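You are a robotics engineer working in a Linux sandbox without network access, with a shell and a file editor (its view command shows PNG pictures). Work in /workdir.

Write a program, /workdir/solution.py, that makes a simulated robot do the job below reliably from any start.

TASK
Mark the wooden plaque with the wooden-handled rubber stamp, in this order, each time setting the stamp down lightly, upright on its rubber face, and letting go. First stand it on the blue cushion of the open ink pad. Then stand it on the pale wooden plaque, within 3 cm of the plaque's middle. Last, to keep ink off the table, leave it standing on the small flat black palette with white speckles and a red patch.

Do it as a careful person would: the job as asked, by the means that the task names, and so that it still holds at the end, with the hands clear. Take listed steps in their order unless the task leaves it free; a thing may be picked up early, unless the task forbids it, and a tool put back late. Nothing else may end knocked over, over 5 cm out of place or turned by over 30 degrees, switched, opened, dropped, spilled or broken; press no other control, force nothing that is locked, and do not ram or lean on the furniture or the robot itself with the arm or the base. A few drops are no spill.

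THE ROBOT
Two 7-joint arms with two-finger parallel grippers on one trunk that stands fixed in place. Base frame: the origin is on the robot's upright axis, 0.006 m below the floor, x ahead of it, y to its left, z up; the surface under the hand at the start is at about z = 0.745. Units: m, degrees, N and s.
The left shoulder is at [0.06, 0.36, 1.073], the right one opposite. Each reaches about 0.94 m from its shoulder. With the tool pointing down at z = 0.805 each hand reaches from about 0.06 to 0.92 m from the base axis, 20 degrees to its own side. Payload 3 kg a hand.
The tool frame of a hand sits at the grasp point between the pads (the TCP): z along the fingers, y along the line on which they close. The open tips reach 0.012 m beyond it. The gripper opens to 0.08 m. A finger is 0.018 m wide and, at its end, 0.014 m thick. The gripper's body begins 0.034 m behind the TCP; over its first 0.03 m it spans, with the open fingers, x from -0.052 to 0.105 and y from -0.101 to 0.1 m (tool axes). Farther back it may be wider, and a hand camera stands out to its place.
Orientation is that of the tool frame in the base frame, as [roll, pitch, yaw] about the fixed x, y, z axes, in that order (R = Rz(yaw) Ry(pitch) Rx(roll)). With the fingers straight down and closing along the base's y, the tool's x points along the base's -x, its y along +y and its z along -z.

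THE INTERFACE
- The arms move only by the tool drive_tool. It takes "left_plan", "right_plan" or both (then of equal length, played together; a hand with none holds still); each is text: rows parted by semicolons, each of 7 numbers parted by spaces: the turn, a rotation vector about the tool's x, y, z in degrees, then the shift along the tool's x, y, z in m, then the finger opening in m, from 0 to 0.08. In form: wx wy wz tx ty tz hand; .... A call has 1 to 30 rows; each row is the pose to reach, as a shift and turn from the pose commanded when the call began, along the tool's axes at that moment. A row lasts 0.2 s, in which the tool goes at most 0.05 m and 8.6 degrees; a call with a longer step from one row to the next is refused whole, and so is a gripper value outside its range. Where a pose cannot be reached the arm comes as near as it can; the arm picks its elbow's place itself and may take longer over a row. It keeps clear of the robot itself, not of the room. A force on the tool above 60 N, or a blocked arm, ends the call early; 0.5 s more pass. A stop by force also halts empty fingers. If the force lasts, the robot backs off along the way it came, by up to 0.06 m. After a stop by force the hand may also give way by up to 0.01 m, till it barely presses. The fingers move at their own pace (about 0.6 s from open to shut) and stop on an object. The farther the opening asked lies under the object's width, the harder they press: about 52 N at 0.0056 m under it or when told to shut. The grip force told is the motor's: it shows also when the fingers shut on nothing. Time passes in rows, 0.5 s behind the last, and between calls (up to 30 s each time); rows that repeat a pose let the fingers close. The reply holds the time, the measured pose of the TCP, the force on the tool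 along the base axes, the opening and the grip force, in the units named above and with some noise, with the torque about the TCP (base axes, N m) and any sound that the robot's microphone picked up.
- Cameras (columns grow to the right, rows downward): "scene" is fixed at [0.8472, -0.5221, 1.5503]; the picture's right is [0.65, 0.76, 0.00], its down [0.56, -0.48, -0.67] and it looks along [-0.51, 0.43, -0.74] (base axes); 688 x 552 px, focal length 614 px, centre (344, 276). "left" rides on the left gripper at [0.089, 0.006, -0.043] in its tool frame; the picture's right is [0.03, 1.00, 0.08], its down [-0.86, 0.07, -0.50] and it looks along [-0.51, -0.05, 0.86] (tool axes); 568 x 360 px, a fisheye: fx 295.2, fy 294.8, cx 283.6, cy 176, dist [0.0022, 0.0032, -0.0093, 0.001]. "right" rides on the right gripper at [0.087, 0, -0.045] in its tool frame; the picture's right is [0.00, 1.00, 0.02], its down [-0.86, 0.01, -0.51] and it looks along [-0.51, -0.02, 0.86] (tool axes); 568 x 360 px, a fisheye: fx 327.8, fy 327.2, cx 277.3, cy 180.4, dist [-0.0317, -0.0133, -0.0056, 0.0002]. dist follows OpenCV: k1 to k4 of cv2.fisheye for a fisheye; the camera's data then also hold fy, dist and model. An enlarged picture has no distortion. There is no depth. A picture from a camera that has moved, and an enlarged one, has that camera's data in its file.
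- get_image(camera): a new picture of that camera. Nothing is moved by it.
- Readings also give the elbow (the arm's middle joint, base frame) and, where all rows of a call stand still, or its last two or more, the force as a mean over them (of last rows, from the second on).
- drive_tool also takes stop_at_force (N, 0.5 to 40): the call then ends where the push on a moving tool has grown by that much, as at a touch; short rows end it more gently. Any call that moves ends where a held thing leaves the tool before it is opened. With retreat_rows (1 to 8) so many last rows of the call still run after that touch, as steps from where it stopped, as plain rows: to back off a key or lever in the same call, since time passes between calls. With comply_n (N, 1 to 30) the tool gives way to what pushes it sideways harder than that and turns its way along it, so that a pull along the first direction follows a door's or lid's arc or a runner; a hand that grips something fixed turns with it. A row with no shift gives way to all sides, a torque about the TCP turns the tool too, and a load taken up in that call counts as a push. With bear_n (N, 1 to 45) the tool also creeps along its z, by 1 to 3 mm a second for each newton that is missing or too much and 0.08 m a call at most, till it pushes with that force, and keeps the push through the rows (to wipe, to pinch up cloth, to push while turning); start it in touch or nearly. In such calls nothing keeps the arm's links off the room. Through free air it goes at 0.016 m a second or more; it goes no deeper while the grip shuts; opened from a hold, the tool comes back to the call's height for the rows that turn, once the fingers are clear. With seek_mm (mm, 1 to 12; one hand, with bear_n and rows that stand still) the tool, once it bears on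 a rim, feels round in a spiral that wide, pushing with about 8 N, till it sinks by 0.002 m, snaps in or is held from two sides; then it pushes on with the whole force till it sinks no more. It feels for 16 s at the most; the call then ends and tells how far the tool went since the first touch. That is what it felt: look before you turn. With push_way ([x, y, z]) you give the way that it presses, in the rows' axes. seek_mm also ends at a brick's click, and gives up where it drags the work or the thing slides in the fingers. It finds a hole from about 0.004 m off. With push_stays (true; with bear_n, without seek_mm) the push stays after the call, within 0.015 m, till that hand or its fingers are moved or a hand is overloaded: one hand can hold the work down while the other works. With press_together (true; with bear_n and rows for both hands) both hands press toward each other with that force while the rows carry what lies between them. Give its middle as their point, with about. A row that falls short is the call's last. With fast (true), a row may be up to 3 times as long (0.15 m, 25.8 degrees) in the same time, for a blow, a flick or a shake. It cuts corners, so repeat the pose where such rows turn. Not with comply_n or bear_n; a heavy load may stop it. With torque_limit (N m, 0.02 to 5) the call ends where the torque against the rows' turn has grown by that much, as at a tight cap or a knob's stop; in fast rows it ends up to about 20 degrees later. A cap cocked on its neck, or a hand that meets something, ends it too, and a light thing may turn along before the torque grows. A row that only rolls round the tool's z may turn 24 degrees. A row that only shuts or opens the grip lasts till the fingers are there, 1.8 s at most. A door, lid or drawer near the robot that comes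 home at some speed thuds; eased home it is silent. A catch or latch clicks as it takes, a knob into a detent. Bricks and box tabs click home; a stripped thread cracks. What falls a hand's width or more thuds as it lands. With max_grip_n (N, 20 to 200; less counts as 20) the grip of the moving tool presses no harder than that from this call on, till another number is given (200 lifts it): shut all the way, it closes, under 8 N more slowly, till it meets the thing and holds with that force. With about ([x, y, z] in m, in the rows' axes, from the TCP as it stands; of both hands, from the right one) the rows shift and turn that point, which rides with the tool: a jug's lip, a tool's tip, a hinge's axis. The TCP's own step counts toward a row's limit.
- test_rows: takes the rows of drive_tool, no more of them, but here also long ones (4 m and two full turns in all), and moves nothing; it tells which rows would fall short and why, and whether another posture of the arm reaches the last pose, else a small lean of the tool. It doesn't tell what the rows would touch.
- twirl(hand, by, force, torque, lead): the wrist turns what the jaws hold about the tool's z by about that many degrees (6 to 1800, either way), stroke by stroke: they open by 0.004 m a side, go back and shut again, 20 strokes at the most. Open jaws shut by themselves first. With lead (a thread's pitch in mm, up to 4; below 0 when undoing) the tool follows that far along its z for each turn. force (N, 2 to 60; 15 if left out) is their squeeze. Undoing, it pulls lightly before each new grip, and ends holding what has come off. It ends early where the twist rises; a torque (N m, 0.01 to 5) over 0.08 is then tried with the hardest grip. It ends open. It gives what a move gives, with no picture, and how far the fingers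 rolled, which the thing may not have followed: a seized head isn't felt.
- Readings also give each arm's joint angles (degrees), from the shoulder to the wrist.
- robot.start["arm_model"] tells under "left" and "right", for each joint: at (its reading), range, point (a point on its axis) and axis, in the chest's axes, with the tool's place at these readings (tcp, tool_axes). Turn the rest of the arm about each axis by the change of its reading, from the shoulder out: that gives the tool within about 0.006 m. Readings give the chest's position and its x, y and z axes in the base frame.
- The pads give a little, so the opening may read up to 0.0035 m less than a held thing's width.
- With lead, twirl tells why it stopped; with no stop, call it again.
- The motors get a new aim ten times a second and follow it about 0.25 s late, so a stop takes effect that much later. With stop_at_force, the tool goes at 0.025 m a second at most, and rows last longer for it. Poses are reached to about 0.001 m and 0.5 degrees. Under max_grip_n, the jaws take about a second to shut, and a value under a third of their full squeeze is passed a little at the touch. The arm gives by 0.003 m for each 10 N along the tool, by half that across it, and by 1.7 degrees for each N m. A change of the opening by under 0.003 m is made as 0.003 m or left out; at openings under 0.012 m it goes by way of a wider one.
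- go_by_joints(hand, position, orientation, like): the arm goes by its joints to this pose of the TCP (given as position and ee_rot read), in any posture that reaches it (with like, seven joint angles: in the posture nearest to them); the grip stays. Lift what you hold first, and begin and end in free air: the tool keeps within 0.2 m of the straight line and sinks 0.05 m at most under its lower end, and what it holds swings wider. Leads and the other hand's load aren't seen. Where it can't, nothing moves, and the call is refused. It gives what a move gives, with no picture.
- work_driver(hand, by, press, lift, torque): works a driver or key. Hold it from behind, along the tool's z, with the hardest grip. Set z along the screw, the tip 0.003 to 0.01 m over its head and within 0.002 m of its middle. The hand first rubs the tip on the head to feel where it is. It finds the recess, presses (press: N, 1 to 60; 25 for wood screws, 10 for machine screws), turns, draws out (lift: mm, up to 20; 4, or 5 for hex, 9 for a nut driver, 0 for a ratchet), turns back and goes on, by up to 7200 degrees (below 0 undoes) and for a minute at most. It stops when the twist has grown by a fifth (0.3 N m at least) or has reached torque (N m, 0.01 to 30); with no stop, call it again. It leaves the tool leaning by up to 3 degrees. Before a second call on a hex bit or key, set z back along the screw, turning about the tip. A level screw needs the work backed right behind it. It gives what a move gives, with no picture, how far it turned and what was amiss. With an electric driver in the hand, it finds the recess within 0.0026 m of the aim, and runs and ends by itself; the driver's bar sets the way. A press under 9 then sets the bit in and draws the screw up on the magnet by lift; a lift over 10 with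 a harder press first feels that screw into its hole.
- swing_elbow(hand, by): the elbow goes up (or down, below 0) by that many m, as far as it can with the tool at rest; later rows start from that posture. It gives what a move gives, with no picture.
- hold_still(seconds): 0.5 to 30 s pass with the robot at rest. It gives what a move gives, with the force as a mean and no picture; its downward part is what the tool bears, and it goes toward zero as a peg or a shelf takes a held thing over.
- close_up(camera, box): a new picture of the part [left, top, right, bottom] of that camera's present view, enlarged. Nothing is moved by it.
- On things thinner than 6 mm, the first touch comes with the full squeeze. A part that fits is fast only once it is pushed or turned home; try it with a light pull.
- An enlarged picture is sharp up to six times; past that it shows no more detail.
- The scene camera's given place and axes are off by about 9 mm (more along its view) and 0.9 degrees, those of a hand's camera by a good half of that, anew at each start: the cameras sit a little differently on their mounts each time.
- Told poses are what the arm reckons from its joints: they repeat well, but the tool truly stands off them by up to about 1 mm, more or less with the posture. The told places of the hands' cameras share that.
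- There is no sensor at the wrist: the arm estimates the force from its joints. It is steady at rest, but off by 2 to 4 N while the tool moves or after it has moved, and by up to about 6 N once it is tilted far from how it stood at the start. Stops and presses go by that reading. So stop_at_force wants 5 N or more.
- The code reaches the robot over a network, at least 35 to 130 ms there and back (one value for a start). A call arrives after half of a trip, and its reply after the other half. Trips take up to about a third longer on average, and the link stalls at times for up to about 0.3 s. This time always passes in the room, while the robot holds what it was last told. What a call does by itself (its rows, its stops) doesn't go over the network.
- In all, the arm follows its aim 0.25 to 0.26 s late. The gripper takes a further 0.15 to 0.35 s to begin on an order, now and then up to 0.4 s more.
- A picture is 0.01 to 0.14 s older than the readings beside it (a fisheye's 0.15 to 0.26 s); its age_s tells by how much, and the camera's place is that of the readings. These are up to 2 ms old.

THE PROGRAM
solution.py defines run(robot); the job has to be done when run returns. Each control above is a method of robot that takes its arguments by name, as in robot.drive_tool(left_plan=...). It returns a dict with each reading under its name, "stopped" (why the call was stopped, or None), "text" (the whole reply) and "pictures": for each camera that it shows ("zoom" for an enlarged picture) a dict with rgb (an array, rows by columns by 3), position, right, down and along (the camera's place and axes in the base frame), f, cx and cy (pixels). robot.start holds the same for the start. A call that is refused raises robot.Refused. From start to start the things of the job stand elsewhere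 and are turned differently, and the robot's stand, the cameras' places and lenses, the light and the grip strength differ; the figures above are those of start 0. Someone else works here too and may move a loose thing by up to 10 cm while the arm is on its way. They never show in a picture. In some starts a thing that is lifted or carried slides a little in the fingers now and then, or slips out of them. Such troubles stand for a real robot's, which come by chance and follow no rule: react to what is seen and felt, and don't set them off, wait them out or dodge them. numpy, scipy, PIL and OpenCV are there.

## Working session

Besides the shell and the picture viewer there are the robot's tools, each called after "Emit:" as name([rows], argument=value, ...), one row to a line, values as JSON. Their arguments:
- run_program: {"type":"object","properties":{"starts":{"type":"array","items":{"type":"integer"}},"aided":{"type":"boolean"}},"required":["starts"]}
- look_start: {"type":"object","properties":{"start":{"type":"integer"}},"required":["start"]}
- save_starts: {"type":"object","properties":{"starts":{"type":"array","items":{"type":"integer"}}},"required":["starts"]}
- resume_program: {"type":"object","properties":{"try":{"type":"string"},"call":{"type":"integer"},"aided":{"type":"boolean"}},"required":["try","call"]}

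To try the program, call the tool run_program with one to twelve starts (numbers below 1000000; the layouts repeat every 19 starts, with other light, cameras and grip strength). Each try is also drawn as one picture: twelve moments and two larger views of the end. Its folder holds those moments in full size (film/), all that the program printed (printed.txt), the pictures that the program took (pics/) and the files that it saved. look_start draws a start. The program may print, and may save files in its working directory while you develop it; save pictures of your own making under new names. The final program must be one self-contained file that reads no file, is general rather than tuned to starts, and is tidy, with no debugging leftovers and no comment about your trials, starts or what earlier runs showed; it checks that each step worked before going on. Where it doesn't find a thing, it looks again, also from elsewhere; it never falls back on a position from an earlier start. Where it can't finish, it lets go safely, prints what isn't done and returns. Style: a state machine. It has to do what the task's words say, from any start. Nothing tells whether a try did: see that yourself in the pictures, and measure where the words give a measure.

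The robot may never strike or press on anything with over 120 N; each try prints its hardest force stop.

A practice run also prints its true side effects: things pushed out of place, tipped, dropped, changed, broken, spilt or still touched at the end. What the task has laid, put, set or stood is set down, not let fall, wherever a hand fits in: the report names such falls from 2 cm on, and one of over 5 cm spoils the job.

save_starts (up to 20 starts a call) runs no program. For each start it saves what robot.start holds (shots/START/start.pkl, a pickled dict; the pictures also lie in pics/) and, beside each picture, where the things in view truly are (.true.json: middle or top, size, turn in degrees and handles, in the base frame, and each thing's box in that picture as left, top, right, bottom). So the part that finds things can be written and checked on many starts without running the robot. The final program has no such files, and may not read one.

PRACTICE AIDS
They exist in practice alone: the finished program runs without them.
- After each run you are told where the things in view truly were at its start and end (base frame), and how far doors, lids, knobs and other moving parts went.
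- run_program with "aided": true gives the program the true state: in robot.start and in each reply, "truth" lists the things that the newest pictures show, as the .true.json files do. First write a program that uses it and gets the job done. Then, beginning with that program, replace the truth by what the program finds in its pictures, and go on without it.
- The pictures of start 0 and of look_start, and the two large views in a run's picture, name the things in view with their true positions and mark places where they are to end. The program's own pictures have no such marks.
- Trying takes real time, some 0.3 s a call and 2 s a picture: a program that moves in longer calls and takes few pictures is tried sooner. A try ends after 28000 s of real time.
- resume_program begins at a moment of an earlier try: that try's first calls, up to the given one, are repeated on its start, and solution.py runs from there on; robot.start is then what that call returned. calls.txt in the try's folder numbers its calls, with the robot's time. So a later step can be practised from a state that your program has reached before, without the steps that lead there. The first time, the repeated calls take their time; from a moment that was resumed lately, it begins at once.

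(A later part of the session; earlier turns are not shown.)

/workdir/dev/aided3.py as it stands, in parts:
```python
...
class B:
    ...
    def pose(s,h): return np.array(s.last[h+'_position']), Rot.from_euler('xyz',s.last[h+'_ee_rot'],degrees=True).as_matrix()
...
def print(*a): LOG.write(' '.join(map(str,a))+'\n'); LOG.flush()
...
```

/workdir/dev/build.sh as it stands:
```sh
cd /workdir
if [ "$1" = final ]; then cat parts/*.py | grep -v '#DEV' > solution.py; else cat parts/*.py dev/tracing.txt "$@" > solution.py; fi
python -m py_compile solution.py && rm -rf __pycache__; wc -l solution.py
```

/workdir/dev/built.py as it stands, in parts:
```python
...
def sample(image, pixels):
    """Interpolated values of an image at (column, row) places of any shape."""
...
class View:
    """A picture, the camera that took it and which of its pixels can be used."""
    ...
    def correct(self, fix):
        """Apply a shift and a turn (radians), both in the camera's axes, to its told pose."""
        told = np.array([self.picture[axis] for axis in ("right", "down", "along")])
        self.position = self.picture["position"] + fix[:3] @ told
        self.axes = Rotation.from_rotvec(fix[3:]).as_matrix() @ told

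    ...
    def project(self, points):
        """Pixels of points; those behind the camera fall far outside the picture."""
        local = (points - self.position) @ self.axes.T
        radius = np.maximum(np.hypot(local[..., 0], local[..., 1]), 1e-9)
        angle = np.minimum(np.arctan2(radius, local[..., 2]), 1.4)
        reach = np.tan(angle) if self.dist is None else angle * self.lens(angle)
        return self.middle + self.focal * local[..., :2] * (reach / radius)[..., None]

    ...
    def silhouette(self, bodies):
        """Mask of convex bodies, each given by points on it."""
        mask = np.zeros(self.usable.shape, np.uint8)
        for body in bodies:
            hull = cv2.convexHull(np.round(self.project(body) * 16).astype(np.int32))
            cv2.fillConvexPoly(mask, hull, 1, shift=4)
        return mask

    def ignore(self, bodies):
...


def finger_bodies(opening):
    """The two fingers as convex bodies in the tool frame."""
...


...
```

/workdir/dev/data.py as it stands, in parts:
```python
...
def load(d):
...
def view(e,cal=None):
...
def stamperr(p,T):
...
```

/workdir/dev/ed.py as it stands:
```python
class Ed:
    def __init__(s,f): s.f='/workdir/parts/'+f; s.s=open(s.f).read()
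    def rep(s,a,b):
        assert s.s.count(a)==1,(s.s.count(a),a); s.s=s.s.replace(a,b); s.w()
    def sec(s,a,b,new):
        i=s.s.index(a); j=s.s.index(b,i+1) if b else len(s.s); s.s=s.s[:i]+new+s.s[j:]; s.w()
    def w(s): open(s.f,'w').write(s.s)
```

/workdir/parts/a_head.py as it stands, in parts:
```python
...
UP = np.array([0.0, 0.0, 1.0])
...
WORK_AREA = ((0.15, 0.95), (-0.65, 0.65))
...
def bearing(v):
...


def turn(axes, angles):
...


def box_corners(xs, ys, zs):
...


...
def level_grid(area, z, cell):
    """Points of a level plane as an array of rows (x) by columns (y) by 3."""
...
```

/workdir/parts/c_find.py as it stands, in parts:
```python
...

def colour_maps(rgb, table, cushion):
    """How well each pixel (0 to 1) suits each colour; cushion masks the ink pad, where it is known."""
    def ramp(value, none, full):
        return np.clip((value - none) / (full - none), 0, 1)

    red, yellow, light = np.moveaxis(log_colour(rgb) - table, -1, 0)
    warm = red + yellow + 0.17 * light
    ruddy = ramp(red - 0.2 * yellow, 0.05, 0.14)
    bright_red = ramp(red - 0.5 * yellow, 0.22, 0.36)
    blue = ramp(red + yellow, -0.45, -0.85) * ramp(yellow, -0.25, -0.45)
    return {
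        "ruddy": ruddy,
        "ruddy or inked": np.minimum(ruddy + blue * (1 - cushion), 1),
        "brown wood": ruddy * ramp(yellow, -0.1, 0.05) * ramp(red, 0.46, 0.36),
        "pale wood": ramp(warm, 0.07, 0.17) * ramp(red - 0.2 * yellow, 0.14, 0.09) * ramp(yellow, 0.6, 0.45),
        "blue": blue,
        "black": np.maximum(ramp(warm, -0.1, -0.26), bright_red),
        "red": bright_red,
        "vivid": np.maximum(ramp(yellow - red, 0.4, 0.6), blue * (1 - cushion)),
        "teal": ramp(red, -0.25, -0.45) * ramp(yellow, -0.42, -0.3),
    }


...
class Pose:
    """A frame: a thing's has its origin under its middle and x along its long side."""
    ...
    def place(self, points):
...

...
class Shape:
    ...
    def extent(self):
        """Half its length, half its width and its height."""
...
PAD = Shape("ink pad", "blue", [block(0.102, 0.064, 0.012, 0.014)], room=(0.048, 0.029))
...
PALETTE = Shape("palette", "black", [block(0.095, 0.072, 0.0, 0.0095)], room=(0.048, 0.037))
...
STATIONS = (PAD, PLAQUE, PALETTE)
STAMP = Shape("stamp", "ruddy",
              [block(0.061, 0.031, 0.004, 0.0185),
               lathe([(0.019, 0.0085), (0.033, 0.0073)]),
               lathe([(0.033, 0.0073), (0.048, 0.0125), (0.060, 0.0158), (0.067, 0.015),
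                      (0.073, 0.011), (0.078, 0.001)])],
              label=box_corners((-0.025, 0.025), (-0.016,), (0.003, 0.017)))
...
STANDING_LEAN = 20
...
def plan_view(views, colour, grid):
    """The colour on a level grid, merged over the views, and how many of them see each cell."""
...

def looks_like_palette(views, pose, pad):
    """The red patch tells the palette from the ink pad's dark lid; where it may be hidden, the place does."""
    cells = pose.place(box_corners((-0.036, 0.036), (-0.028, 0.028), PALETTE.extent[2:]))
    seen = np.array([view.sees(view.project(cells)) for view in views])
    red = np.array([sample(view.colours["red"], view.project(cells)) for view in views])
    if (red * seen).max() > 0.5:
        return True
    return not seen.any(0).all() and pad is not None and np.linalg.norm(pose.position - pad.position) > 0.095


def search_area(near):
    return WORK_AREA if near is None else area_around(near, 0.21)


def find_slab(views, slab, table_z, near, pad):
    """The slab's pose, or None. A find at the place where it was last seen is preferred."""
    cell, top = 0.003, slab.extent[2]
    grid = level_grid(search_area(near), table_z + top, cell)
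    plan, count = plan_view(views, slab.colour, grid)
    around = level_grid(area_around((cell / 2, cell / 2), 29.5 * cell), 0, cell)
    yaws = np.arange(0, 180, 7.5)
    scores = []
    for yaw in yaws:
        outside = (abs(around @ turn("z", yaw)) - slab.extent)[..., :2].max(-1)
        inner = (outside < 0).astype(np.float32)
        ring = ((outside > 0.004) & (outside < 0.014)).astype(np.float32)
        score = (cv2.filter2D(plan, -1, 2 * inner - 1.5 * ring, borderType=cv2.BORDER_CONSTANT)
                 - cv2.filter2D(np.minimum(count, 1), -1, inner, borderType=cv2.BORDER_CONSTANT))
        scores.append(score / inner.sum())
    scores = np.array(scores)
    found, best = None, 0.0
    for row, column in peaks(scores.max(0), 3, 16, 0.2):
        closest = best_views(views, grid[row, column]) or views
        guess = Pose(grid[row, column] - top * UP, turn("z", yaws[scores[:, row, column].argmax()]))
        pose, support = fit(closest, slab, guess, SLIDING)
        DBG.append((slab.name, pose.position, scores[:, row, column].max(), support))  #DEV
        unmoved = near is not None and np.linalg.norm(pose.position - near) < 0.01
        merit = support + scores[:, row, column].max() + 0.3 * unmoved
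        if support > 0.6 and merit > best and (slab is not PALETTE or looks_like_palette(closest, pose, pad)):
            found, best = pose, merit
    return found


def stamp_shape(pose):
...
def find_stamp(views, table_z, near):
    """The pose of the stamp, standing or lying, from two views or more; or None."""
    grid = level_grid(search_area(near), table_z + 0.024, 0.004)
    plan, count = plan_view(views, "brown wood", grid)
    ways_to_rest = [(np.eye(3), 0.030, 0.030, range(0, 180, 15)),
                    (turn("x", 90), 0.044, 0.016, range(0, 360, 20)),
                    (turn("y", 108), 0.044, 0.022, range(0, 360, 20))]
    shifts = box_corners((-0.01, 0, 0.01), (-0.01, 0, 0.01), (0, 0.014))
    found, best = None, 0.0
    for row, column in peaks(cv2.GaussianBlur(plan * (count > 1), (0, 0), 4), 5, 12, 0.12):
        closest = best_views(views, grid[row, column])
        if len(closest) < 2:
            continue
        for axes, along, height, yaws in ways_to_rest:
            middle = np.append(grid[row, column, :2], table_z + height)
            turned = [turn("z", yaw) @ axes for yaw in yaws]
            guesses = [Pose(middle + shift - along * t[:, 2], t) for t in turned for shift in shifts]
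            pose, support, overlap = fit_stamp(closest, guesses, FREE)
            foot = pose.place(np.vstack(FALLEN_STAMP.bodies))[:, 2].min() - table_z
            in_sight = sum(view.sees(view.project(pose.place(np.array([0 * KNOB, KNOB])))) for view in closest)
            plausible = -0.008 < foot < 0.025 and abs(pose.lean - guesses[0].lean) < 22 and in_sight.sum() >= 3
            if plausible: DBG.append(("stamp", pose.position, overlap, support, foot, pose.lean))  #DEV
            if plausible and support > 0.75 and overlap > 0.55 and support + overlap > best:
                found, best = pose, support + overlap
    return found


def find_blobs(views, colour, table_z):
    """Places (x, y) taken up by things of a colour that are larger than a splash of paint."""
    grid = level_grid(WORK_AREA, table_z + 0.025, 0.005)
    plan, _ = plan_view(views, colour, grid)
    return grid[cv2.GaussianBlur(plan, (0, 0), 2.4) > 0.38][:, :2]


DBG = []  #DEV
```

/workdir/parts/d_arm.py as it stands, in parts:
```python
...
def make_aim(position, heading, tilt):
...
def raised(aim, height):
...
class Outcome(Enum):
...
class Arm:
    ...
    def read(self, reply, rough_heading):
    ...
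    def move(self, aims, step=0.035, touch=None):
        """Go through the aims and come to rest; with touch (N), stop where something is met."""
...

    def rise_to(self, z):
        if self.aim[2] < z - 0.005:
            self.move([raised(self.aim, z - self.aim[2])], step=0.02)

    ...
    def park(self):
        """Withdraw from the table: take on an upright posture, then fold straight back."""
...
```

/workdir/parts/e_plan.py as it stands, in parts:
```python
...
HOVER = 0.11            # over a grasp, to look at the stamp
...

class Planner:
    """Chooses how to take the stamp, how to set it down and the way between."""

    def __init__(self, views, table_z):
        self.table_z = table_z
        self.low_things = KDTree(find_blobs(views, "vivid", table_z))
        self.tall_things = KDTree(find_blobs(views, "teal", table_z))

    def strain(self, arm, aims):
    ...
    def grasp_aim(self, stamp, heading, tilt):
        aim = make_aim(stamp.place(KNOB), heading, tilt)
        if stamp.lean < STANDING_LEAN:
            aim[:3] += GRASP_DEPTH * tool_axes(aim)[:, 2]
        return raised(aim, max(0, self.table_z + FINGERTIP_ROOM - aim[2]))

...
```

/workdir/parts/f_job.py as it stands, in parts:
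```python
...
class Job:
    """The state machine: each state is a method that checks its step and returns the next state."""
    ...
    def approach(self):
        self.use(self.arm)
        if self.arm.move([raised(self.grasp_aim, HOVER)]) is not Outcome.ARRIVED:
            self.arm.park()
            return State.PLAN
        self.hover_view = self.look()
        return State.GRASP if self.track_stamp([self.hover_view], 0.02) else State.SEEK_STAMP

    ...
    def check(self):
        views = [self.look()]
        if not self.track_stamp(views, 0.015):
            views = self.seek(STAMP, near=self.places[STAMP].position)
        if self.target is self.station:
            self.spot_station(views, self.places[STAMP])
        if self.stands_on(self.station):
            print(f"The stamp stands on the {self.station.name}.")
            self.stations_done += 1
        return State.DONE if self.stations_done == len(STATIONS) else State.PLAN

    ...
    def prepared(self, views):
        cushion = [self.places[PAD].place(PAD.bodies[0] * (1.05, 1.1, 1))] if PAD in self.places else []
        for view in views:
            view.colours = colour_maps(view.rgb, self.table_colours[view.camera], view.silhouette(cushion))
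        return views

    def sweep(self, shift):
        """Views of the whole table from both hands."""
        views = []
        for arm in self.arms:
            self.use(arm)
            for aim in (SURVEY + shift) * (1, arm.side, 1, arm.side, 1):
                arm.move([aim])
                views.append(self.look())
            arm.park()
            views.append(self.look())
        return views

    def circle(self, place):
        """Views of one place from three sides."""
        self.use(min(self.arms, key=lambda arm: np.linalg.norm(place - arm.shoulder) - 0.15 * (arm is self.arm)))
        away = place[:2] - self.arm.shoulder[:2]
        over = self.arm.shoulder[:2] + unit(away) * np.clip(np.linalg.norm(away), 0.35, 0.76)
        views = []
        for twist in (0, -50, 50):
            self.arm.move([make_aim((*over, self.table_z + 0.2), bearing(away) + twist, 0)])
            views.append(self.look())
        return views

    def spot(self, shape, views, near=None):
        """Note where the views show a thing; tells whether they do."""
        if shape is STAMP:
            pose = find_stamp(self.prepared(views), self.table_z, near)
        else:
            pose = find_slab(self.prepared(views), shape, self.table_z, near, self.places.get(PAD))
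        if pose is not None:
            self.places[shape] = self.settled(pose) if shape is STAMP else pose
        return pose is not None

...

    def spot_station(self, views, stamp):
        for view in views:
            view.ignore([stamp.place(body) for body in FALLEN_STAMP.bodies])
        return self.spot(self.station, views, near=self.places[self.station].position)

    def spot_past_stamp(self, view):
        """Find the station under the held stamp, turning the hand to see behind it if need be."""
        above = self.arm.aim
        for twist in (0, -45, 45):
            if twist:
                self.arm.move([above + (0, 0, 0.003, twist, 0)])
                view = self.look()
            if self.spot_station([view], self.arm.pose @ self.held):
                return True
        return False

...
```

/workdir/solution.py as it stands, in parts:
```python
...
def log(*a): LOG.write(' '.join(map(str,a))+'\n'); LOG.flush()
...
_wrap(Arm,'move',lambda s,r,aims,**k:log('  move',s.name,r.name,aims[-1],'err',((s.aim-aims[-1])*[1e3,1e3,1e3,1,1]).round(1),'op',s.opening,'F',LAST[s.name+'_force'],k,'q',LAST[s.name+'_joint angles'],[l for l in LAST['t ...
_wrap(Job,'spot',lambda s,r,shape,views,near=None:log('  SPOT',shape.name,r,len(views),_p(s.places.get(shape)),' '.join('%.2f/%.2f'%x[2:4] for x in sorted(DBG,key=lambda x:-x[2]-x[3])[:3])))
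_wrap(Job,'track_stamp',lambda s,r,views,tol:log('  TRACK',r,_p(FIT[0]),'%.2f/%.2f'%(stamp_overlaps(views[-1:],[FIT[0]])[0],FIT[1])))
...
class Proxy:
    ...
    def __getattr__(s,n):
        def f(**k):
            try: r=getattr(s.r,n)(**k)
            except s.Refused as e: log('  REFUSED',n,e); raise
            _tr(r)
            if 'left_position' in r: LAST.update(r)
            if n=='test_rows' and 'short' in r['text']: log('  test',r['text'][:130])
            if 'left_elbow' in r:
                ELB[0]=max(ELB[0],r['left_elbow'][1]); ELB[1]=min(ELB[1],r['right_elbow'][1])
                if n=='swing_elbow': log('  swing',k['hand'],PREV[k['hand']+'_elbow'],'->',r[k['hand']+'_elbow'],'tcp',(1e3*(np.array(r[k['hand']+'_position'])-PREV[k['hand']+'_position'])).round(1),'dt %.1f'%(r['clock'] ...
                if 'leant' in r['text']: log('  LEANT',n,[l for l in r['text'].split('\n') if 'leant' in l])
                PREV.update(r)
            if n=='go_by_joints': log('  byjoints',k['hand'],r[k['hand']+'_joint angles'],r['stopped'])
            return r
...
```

View /workdir/dev/v.png

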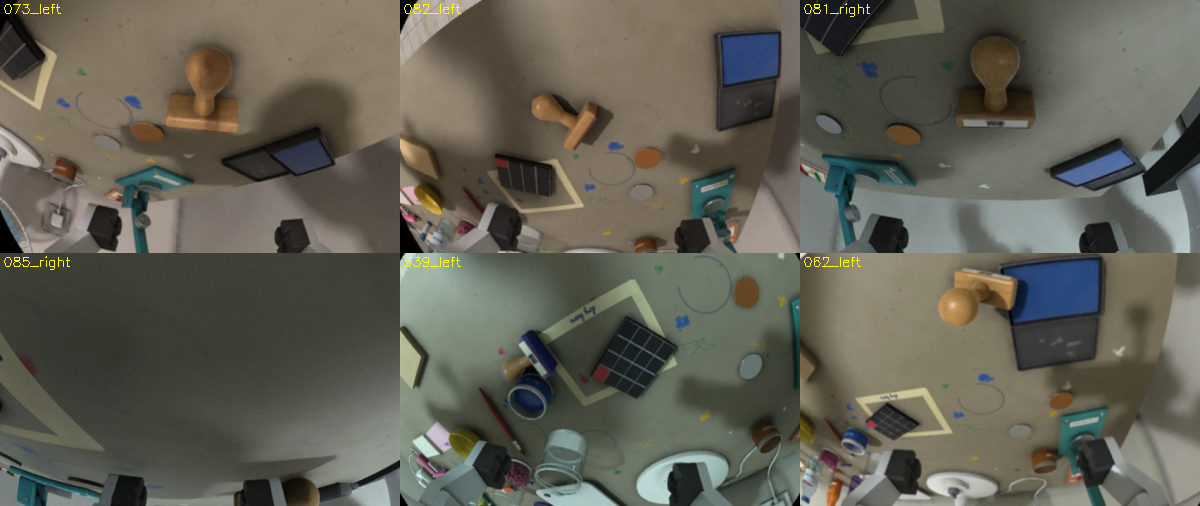

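```bash
cd /workdir && python - <<'E'
import sys; sys.path.insert(0,'dev')
from ed import Ed
e=Ed('c_find.py')
e.rep('''def colour_maps(rgb, table, cushion):
    """How well each pixel (0 to 1) suits each colour; cushion masks the ink pad, where it is known."""''','''def colour_maps(rgb, table, known_blue):
    """How well each pixel (0 to 1) suits each colour; known_blue masks the blue things found so far."""''')
e.rep('ruddy + blue * (1 - cushion)','ruddy + blue * (1 - known_blue)')
e.rep('0.6), blue * (1 - cushion))','0.6), blue * (1 - known_blue))')
e.sec('def looks_like_palette','def search_area','''def has_red_corner(views, pose):
    """The red patch tells the palette from other dark things, such as the ink pad's lid."""
    cells = pose.place(box_corners((-0.036, 0.036), (-0.028, 0.028), PALETTE.extent[2:]))
    return any((sample(view.colours["red"] * view.usable, view.project(cells)) > 0.5).any() for view in views)


''')
e.rep('def find_slab(views, slab, table_z, near, pad):','def find_slab(views, slab, table_z, near, within):')
e.rep('''        unmoved = near is not None and np.linalg.norm(pose.position - near) < 0.01
''','''        distance = np.inf if near is None else np.linalg.norm(pose.position - near)
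        unmoved = distance < 0.015
        genuine = slab is not PALETTE or unmoved or has_red_corner(closest, pose)
''')
e.rep('if support > 0.6 and merit > best and (slab is not PALETTE or looks_like_palette(closest, pose, pad)):','if genuine and distance <= within and support > 0.6 and merit > best:')
e.rep('''                    (turn("x", 90), 0.044''','''                    (turn("y", 22), 0.030, 0.032, range(0, 360, 20)),
                    (turn("x", 90), 0.044''')
e.rep('standing or lying, from','standing, leaning or lying, from')
e.sec('def find_blobs','DBG = []','''def find_blobs(views, colour, table_z):
    """Things of a colour that are larger than a splash of paint, each as points that fill it."""
    grid = level_grid(WORK_AREA, table_z + 0.025, 0.005)
    plan, _ = plan_view(views, colour, grid)
    count, labels = cv2.connectedComponents((cv2.GaussianBlur(plan, (0, 0), 2.4) > 0.38).astype(np.uint8))
    return [np.vstack([grid[labels == label] + rise * UP for rise in (-0.025, 0.018)]) for label in range(1, count)]


''')
e=Ed('e_plan.py')
e.rep('''        self.low_things = KDTree(find_blobs(views, "vivid", table_z))
        self.tall_things = KDTree(find_blobs(views, "teal", table_z))
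''','''        self.pots = find_blobs(views, "vivid", table_z)
        self.low_things = footprints(self.pots)
        self.tall_things = footprints(find_blobs(views, "teal", table_z))
''')
e.rep('''class Planner:''','''def footprints(bodies):
    return KDTree(np.vstack([np.empty((0, 3)), *bodies])[:, :2])


class Planner:''')
e.rep('''        if stamp.lean < STANDING_LEAN:
            aim[:3] +=''','''        if stamp_shape(stamp) is STAMP:
            aim[:3] +=''')
e=Ed('f_job.py')
e.rep('''        cushion = [self.places[PAD].place(PAD.bodies[0] * (1.05, 1.1, 1))] if PAD in self.places else []
''','''        known = [self.places[PAD].place(PAD.bodies[0] * (1.05, 1.1, 1))] if PAD in self.places else []
        known += self.planner.pots if self.planner else []
''')
e.rep('view.silhouette(cushion)','view.silhouette(known)')
e.rep('def spot(self, shape, views, near=None):','def spot(self, shape, views, near=None, within=np.inf):')
e.rep('near, self.places.get(PAD))','near, within)')
e.rep('def spot_station(self, views, stamp):','def spot_station(self, views, stamp, within):')
e.rep('''views, near=self.places[self.station].position)

''','''views, self.places[self.station].position, within)

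''')
e.rep('self.spot_station(views, self.places[STAMP])','self.spot_station(views, self.places[STAMP], within=0.05)')
e.rep('self.spot_station([view], self.arm.pose @ self.held)','self.spot_station([view], self.arm.pose @ self.held, within=0.12)')
e.rep('''                arm.move([aim])
''','''                arm.reach(aim)
''')
e.rep('self.arm.move([make_aim((*over, self.table_z + 0.2), bearing(away) + twist, 0)])','self.arm.reach(make_aim((*over, self.table_z + 0.2), bearing(away) + twist, 0))')
e.rep('''        if self.arm.move([raised(self.grasp_aim, HOVER)]) is not Outcome.ARRIVED:
''','''        if not self.arm.reach(raised(self.grasp_aim, HOVER)):
''')
e=Ed('d_arm.py')
e.rep('''    def rise_to(''','''    def reach(self, aim):
        """Take the empty hand to an aim, from a fresh posture if the joints jam; tells whether it got there."""
        if self.move([aim]) is Outcome.ARRIVED:
            return True
        self.park()
        return self.move([aim]) is Outcome.ARRIVED

    def rise_to(''')
s=open('dev/tracing.txt').read().replace("lambda s,r,shape,views,near=None:","lambda s,r,shape,views,*a,**k:")
s=s.replace("                if n=='swing_elbow'","                if r['left_elbow'][1]>.44: log('  ELBOW',r['left_elbow'],r['left_position'])\n                if n=='swing_elbow'")
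open('dev/tracing.txt','w').write(s)
E
cat > dev/data2.py <<'E'
from data import *
def job_of(run):
    d='/workdir/runs/'+run; L=pickle.load(open(d+'/log.pkl','rb')); fs=[f for f in sorted(glob.glob(d+'/pics/*.png')) if '/000_' not in f][-len(L['pics']):]
    j=Job.__new__(Job); j.places={}; j.planner=None; j.table_z=L['z']; j.table_colours=L['tc']; V=[]
    for e,f in zip(L['pics'],fs):
        e['pic']['rgb']=cv2.imread(f)[...,::-1].copy(); assert int(e['pic']['rgb'].sum())==e['sum']
        v=View(e['cam'],e['pic']); v.correct(L['fix'][e['cam']]); v.ignore([Pose(*e['tool']).place(b) for b in finger_bodies(e['op'])]); v.T=e['T']; v.tool=Pose(*e['tool']); V.append(v)
    for s in STATIONS: assert j.spot(s,V[:10]),s.name
    j.planner=Planner(j.prepared(V[:10]),j.table_z)
    return j,V
E
cat > dev/t_seek.py <<'E'
from data2 import *
import re
for d in sorted(sum([glob.glob(f'/workdir/runs/{p}*') for p in sys.argv[1:]],[])):
    j,V=job_of(os.path.basename(d))
    for l in open(d+'/log.txt'):
        if l.startswith('  pic'): i=int(l.split()[1])
        if l.startswith('  SPOT stamp') and l.split()[3]=='3':
            S.DBG.clear(); vs=j.prepared(V[i-2:i+1]); p=find_stamp(vs,j.table_z,V[i].tool.position)
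            print(os.path.basename(d),i,stamperr(p,V[i].T),' '.join('%.2f/%.2f'%x[2:4] for x in sorted(S.DBG,key=lambda x:-x[2]-x[3])[:3]))
E
cd dev && python t_seek.py 017_start0 017_start9
```

```text
017_start0 14 [-0.5  1.8  4.9  4.1 -1.3 -2.1] 0.72/0.83 0.45/0.40
017_start0 19 [ 2.3  0.8  1.9  2.3  1.1 -1.8] 0.78/0.94 0.78/0.93 0.58/0.58
017_start0 25 [ 1.7  0.7  1.2  2.3 -0.2  1.2] 0.87/0.96 0.87/0.96
017_start0 34 [ 1.4 -0.7  3.4  3.4  1.  -1.4] 0.74/0.97 0.42/0.31
017_start0 38 [ 1.  -0.3 -2.   1.7 -0.   4.4] 0.81/0.88 0.81/0.88 0.71/0.68
017_start0 46 [ 1.7  2.7  4.8  5.  -0.3 -1.3] 0.67/0.76 0.49/0.59
017_start0 54 [ 1.4  0.2  2.7  2.1  0.5 -1.4] 0.69/0.95 0.46/0.42 0.45/0.36
017_start0 59 [ 1.5  0.2  4.6  3.4 -0.7 -3. ] 0.65/0.82
017_start9 14 [-0.4  0.7  3.7  5.2  1.3  1.5] 0.82/0.95 0.65/0.70 0.57/0.62
```

```bash
cd /workdir && ls && cat dev/build.sh && wc -l parts/* && cat parts/a_head.py parts/b_view.py
```

```text
dev
parts
pics
runs
shots
solution.py
start0
cd /workdir
if [ "$1" = final ]; then cat parts/*.py | grep -v '#DEV' > solution.py; else cat parts/*.py dev/tracing.txt "$@" > solution.py; fi
python -m py_compile solution.py && rm -rf __pycache__; wc -l solution.py
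   55 parts/a_head.py
  159 parts/b_view.py
  358 parts/c_find.py
  157 parts/d_arm.py
  126 parts/e_plan.py
  353 parts/f_job.py
 1208 total
"""Stand the rubber stamp on the ink pad, then on the plaque, then on the palette.

The hand cameras are calibrated on the marks of the table top, the things are found
by fitting their shapes to the pictures, and a state machine (Job) does the work.
Lengths are in m, angles in degrees and places in the base frame.
"""
from contextlib import suppress
from dataclasses import dataclass
from enum import Enum, auto
from itertools import combinations, islice

import cv2
import numpy as np
from scipy.optimize import least_squares
from scipy.spatial import KDTree
from scipy.spatial.transform import Rotation

HANDS = ("left", "right")
UP = np.array([0.0, 0.0, 1.0])
ROUGH_TABLE_Z = 0.74
WORK_AREA = ((0.15, 0.95), (-0.65, 0.65))


# ---------------------------------------------------------------- geometry

def unit(v):
    return v / np.maximum(np.linalg.norm(v, axis=-1, keepdims=True), 1e-12)


def wrap(angle, period=360.0):
    return (angle + period / 2) % period - period / 2


def bearing(v):
    return np.degrees(np.arctan2(v[1], v[0]))


def turn(axes, angles):
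    return Rotation.from_euler(axes, angles, degrees=True).as_matrix()


def box_corners(xs, ys, zs):
    return np.array([(x, y, z) for x in xs for y in ys for z in zs], float)


def area_around(place, radius):
    return ((place[0] - radius, place[0] + radius), (place[1] - radius, place[1] + radius))


def level_grid(area, z, cell):
    """Points of a level plane as an array of rows (x) by columns (y) by 3."""
    x, y = np.meshgrid(np.arange(*area[0], cell), np.arange(*area[1], cell), indexing="ij")
    return np.stack([x, y, np.full_like(x, z)], axis=-1)


# ---------------------------------------------------------------- pictures

def sample(image, pixels):
    """Interpolated values of an image at (column, row) places of any shape."""
    flat = pixels.reshape(-1, 2).astype(np.float32)
    padded = np.pad(flat, ((0, -len(flat) % 1024), (0, 0))).reshape(-1, 1024, 2)
    values = cv2.remap(image, padded, None, cv2.INTER_LINEAR)
    values = values.reshape(-1, *image.shape[2:])[:len(flat)]
    return values.reshape(pixels.shape[:-1] + image.shape[2:])


class View:
    """A picture, the camera that took it and which of its pixels can be used."""

    def __init__(self, camera, picture):
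        self.camera = camera
        self.picture = picture
        self.rgb = cv2.GaussianBlur(picture["rgb"].astype(np.float32), (0, 0), 0.7)
        self.focal = np.array([picture["f"], picture.get("fy", picture["f"])])
        self.middle = np.array([picture["cx"], picture["cy"]])
        self.dist = picture["dist"] if picture.get("model") == "fisheye" else None
        self.usable = np.zeros(self.rgb.shape[:2], np.float32)
        self.usable[2:-2, 2:-2] = 1
        if self.dist is not None:
            rows, columns = np.indices(self.usable.shape)
            off_axis = np.hypot(columns - self.middle[0], rows - self.middle[1]) / self.focal[0]
            self.usable[off_axis > 1.02] = 0
        self.correct(np.zeros(6))

    def correct(self, fix):
        """Apply a shift and a turn (radians), both in the camera's axes, to its told pose."""
        told = np.array([self.picture[axis] for axis in ("right", "down", "along")])
        self.position = self.picture["position"] + fix[:3] @ told
        self.axes = Rotation.from_rotvec(fix[3:]).as_matrix() @ told

    def lens(self, angle):
        return 1 + sum(k * angle ** (2 * i + 2) for i, k in enumerate(self.dist))

    def project(self, points):
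        """Pixels of points; those behind the camera fall far outside the picture."""
        local = (points - self.position) @ self.axes.T
        radius = np.maximum(np.hypot(local[..., 0], local[..., 1]), 1e-9)
        angle = np.minimum(np.arctan2(radius, local[..., 2]), 1.4)
        reach = np.tan(angle) if self.dist is None else angle * self.lens(angle)
        return self.middle + self.focal * local[..., :2] * (reach / radius)[..., None]

    def local_rays(self, pixels):
        """Unit directions of pixels in the camera's axes."""
        flat = (pixels - self.middle) / self.focal
        angle = reach = np.linalg.norm(flat, axis=-1, keepdims=True)
        for _ in range(6):
            angle = np.arctan(reach) if self.dist is None else reach / self.lens(angle)
        return np.concatenate([unit(flat) * np.sin(angle), np.cos(angle)], axis=-1)

    def sees(self, pixels):
        return sample(self.usable, pixels) > 0.99

    def pixel_size(self, point):
        return np.linalg.norm(point - self.position) / self.focal[0]

    def silhouette(self, bodies):
        """Mask of convex bodies, each given by points on it."""
        mask = np.zeros(self.usable.shape, np.uint8)
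        for body in bodies:
            hull = cv2.convexHull(np.round(self.project(body) * 16).astype(np.int32))
            cv2.fillConvexPoly(mask, hull, 1, shift=4)
        return mask

    def ignore(self, bodies):
        self.usable = self.usable * (cv2.dilate(self.silhouette(bodies), np.ones((9, 9))) == 0)


def finger_bodies(opening):
    """The two fingers as convex bodies in the tool frame."""
    tip = box_corners((-0.010, 0.010), (0.0, 0.015), (0.012, -0.012))
    root = box_corners((-0.014, 0.014), (0.015, 0.045), (-0.036,))
    finger = np.vstack([tip, root]) + (0, opening / 2, 0)
    return [finger, finger * (1, -1, 1)]


# ---------------------------------------------------------------- calibration

def match_marks(views):
    """Rays (marks by views by 3, camera axes; zero where unseen) to marks on the table."""
    cell, half, slack = 0.0015, 9, 20
    grid = level_grid(WORK_AREA, ROUGH_TABLE_Z, cell)
    plans, masks = [], []
    for view in views:
        pixels = view.project(grid)
        plan = np.log(sample(view.rgb, pixels) + 20)
        plans.append(cv2.GaussianBlur(plan, (0, 0), 0.8) - cv2.GaussianBlur(plan, (0, 0), 5))
        steep = unit(view.position - grid)[..., 2] > 0.55
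        mask = cv2.erode((view.sees(pixels) & steep).astype(np.uint8), np.ones((2 * half + 5,) * 2))
        border = half + slack
        masks.append(np.pad(mask[border:-border, border:-border], border))

    def patch(index, row, column, size):
        return plans[index][row - size:row + size + 1, column - size:column + size + 1]

    def peak_offset(before, at, after):
        return 0.5 * (before - after) / min(before - 2 * at + after, -1e-6)

    marks = []
    for first, plan in enumerate(plans):
        corners = cv2.goodFeaturesToTrack(plan[..., 0], 120, 0.002, 10, mask=masks[first], blockSize=7)
        for column, row in [] if corners is None else corners[:, 0].astype(int):
            rays = np.zeros((len(views), 3))
            for other, view in enumerate(views):
                if not masks[other][row, column]:
                    continue
                fit = cv2.matchTemplate(patch(other, row, column, half + slack),
                                        patch(first, row, column, half), cv2.TM_CCOEFF_NORMED)
                _, best, _, (c, r) = cv2.minMaxLoc(fit)
                if best > 0.85 and 0 < r < 2 * slack and 0 < c < 2 * slack:
                    shift = (r - slack + peak_offset(*fit[r - 1:r + 2, c]),
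                             c - slack + peak_offset(*fit[r, c - 1:c + 2]), 0)
                    rays[other] = unit(view.axes @ (grid[row, column] + cell * np.array(shift) - view.position))
            if np.count_nonzero(rays[:, 2]) >= 3:
                marks.append(rays)
    return np.array(marks).reshape(-1, len(views), 3)


def calibrate(views):
    """Corrections of the hand cameras' mounts and the table's height, or None."""
    marks = match_marks(views)
    expected = np.tile([0.004, 0.004, 0.008] + [0.008] * 3, len(HANDS))

    def triangulate(scaled):
        fixes = dict(zip(HANDS, (scaled * expected).reshape(-1, 6)))
        for view in views:
            view.correct(fixes[view.camera])
        origins = np.array([view.position for view in views])
        rays = np.einsum("mvi,vij->mvj", marks, [view.axes for view in views])
        seen = marks[..., 2] != 0
        across = (np.eye(3) - rays[..., None] * rays[..., None, :]) * seen[..., None, None]
        pulls = np.einsum("mvij,vj->mi", across, origins)
        points = np.linalg.solve(across.sum(1) + 1e-9 * np.eye(3), pulls[..., None])[..., 0]
        return fixes, points, np.einsum("mvij,mvj->mvi", across, points[:, None] - origins)

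    def residuals(scaled):
        return np.concatenate([triangulate(scaled)[2].ravel() / 0.0005, scaled])

    scaled = np.zeros(len(expected))
    for tolerance in (0.002, 0.001, 0.001):
        if len(marks) < 40:
            return None
        scaled = least_squares(residuals, scaled, loss="soft_l1", max_nfev=25).x
        marks = marks[np.linalg.norm(triangulate(scaled)[2], axis=-1).max(1) < tolerance]
    fixes, points, _ = triangulate(scaled)
    heights = np.sort(points[abs(points[:, 2] - ROUGH_TABLE_Z) < 0.03, 2])
    if len(heights) < 30:
        return None
    support = (abs(heights[:, None] - heights) < 0.0015).sum(1)
    table = heights[np.argmax(support >= 0.5 * support.max())]
    for _ in range(4):
        table = np.median(heights[abs(heights - table) < 0.002])
    return fixes, float(table)
```

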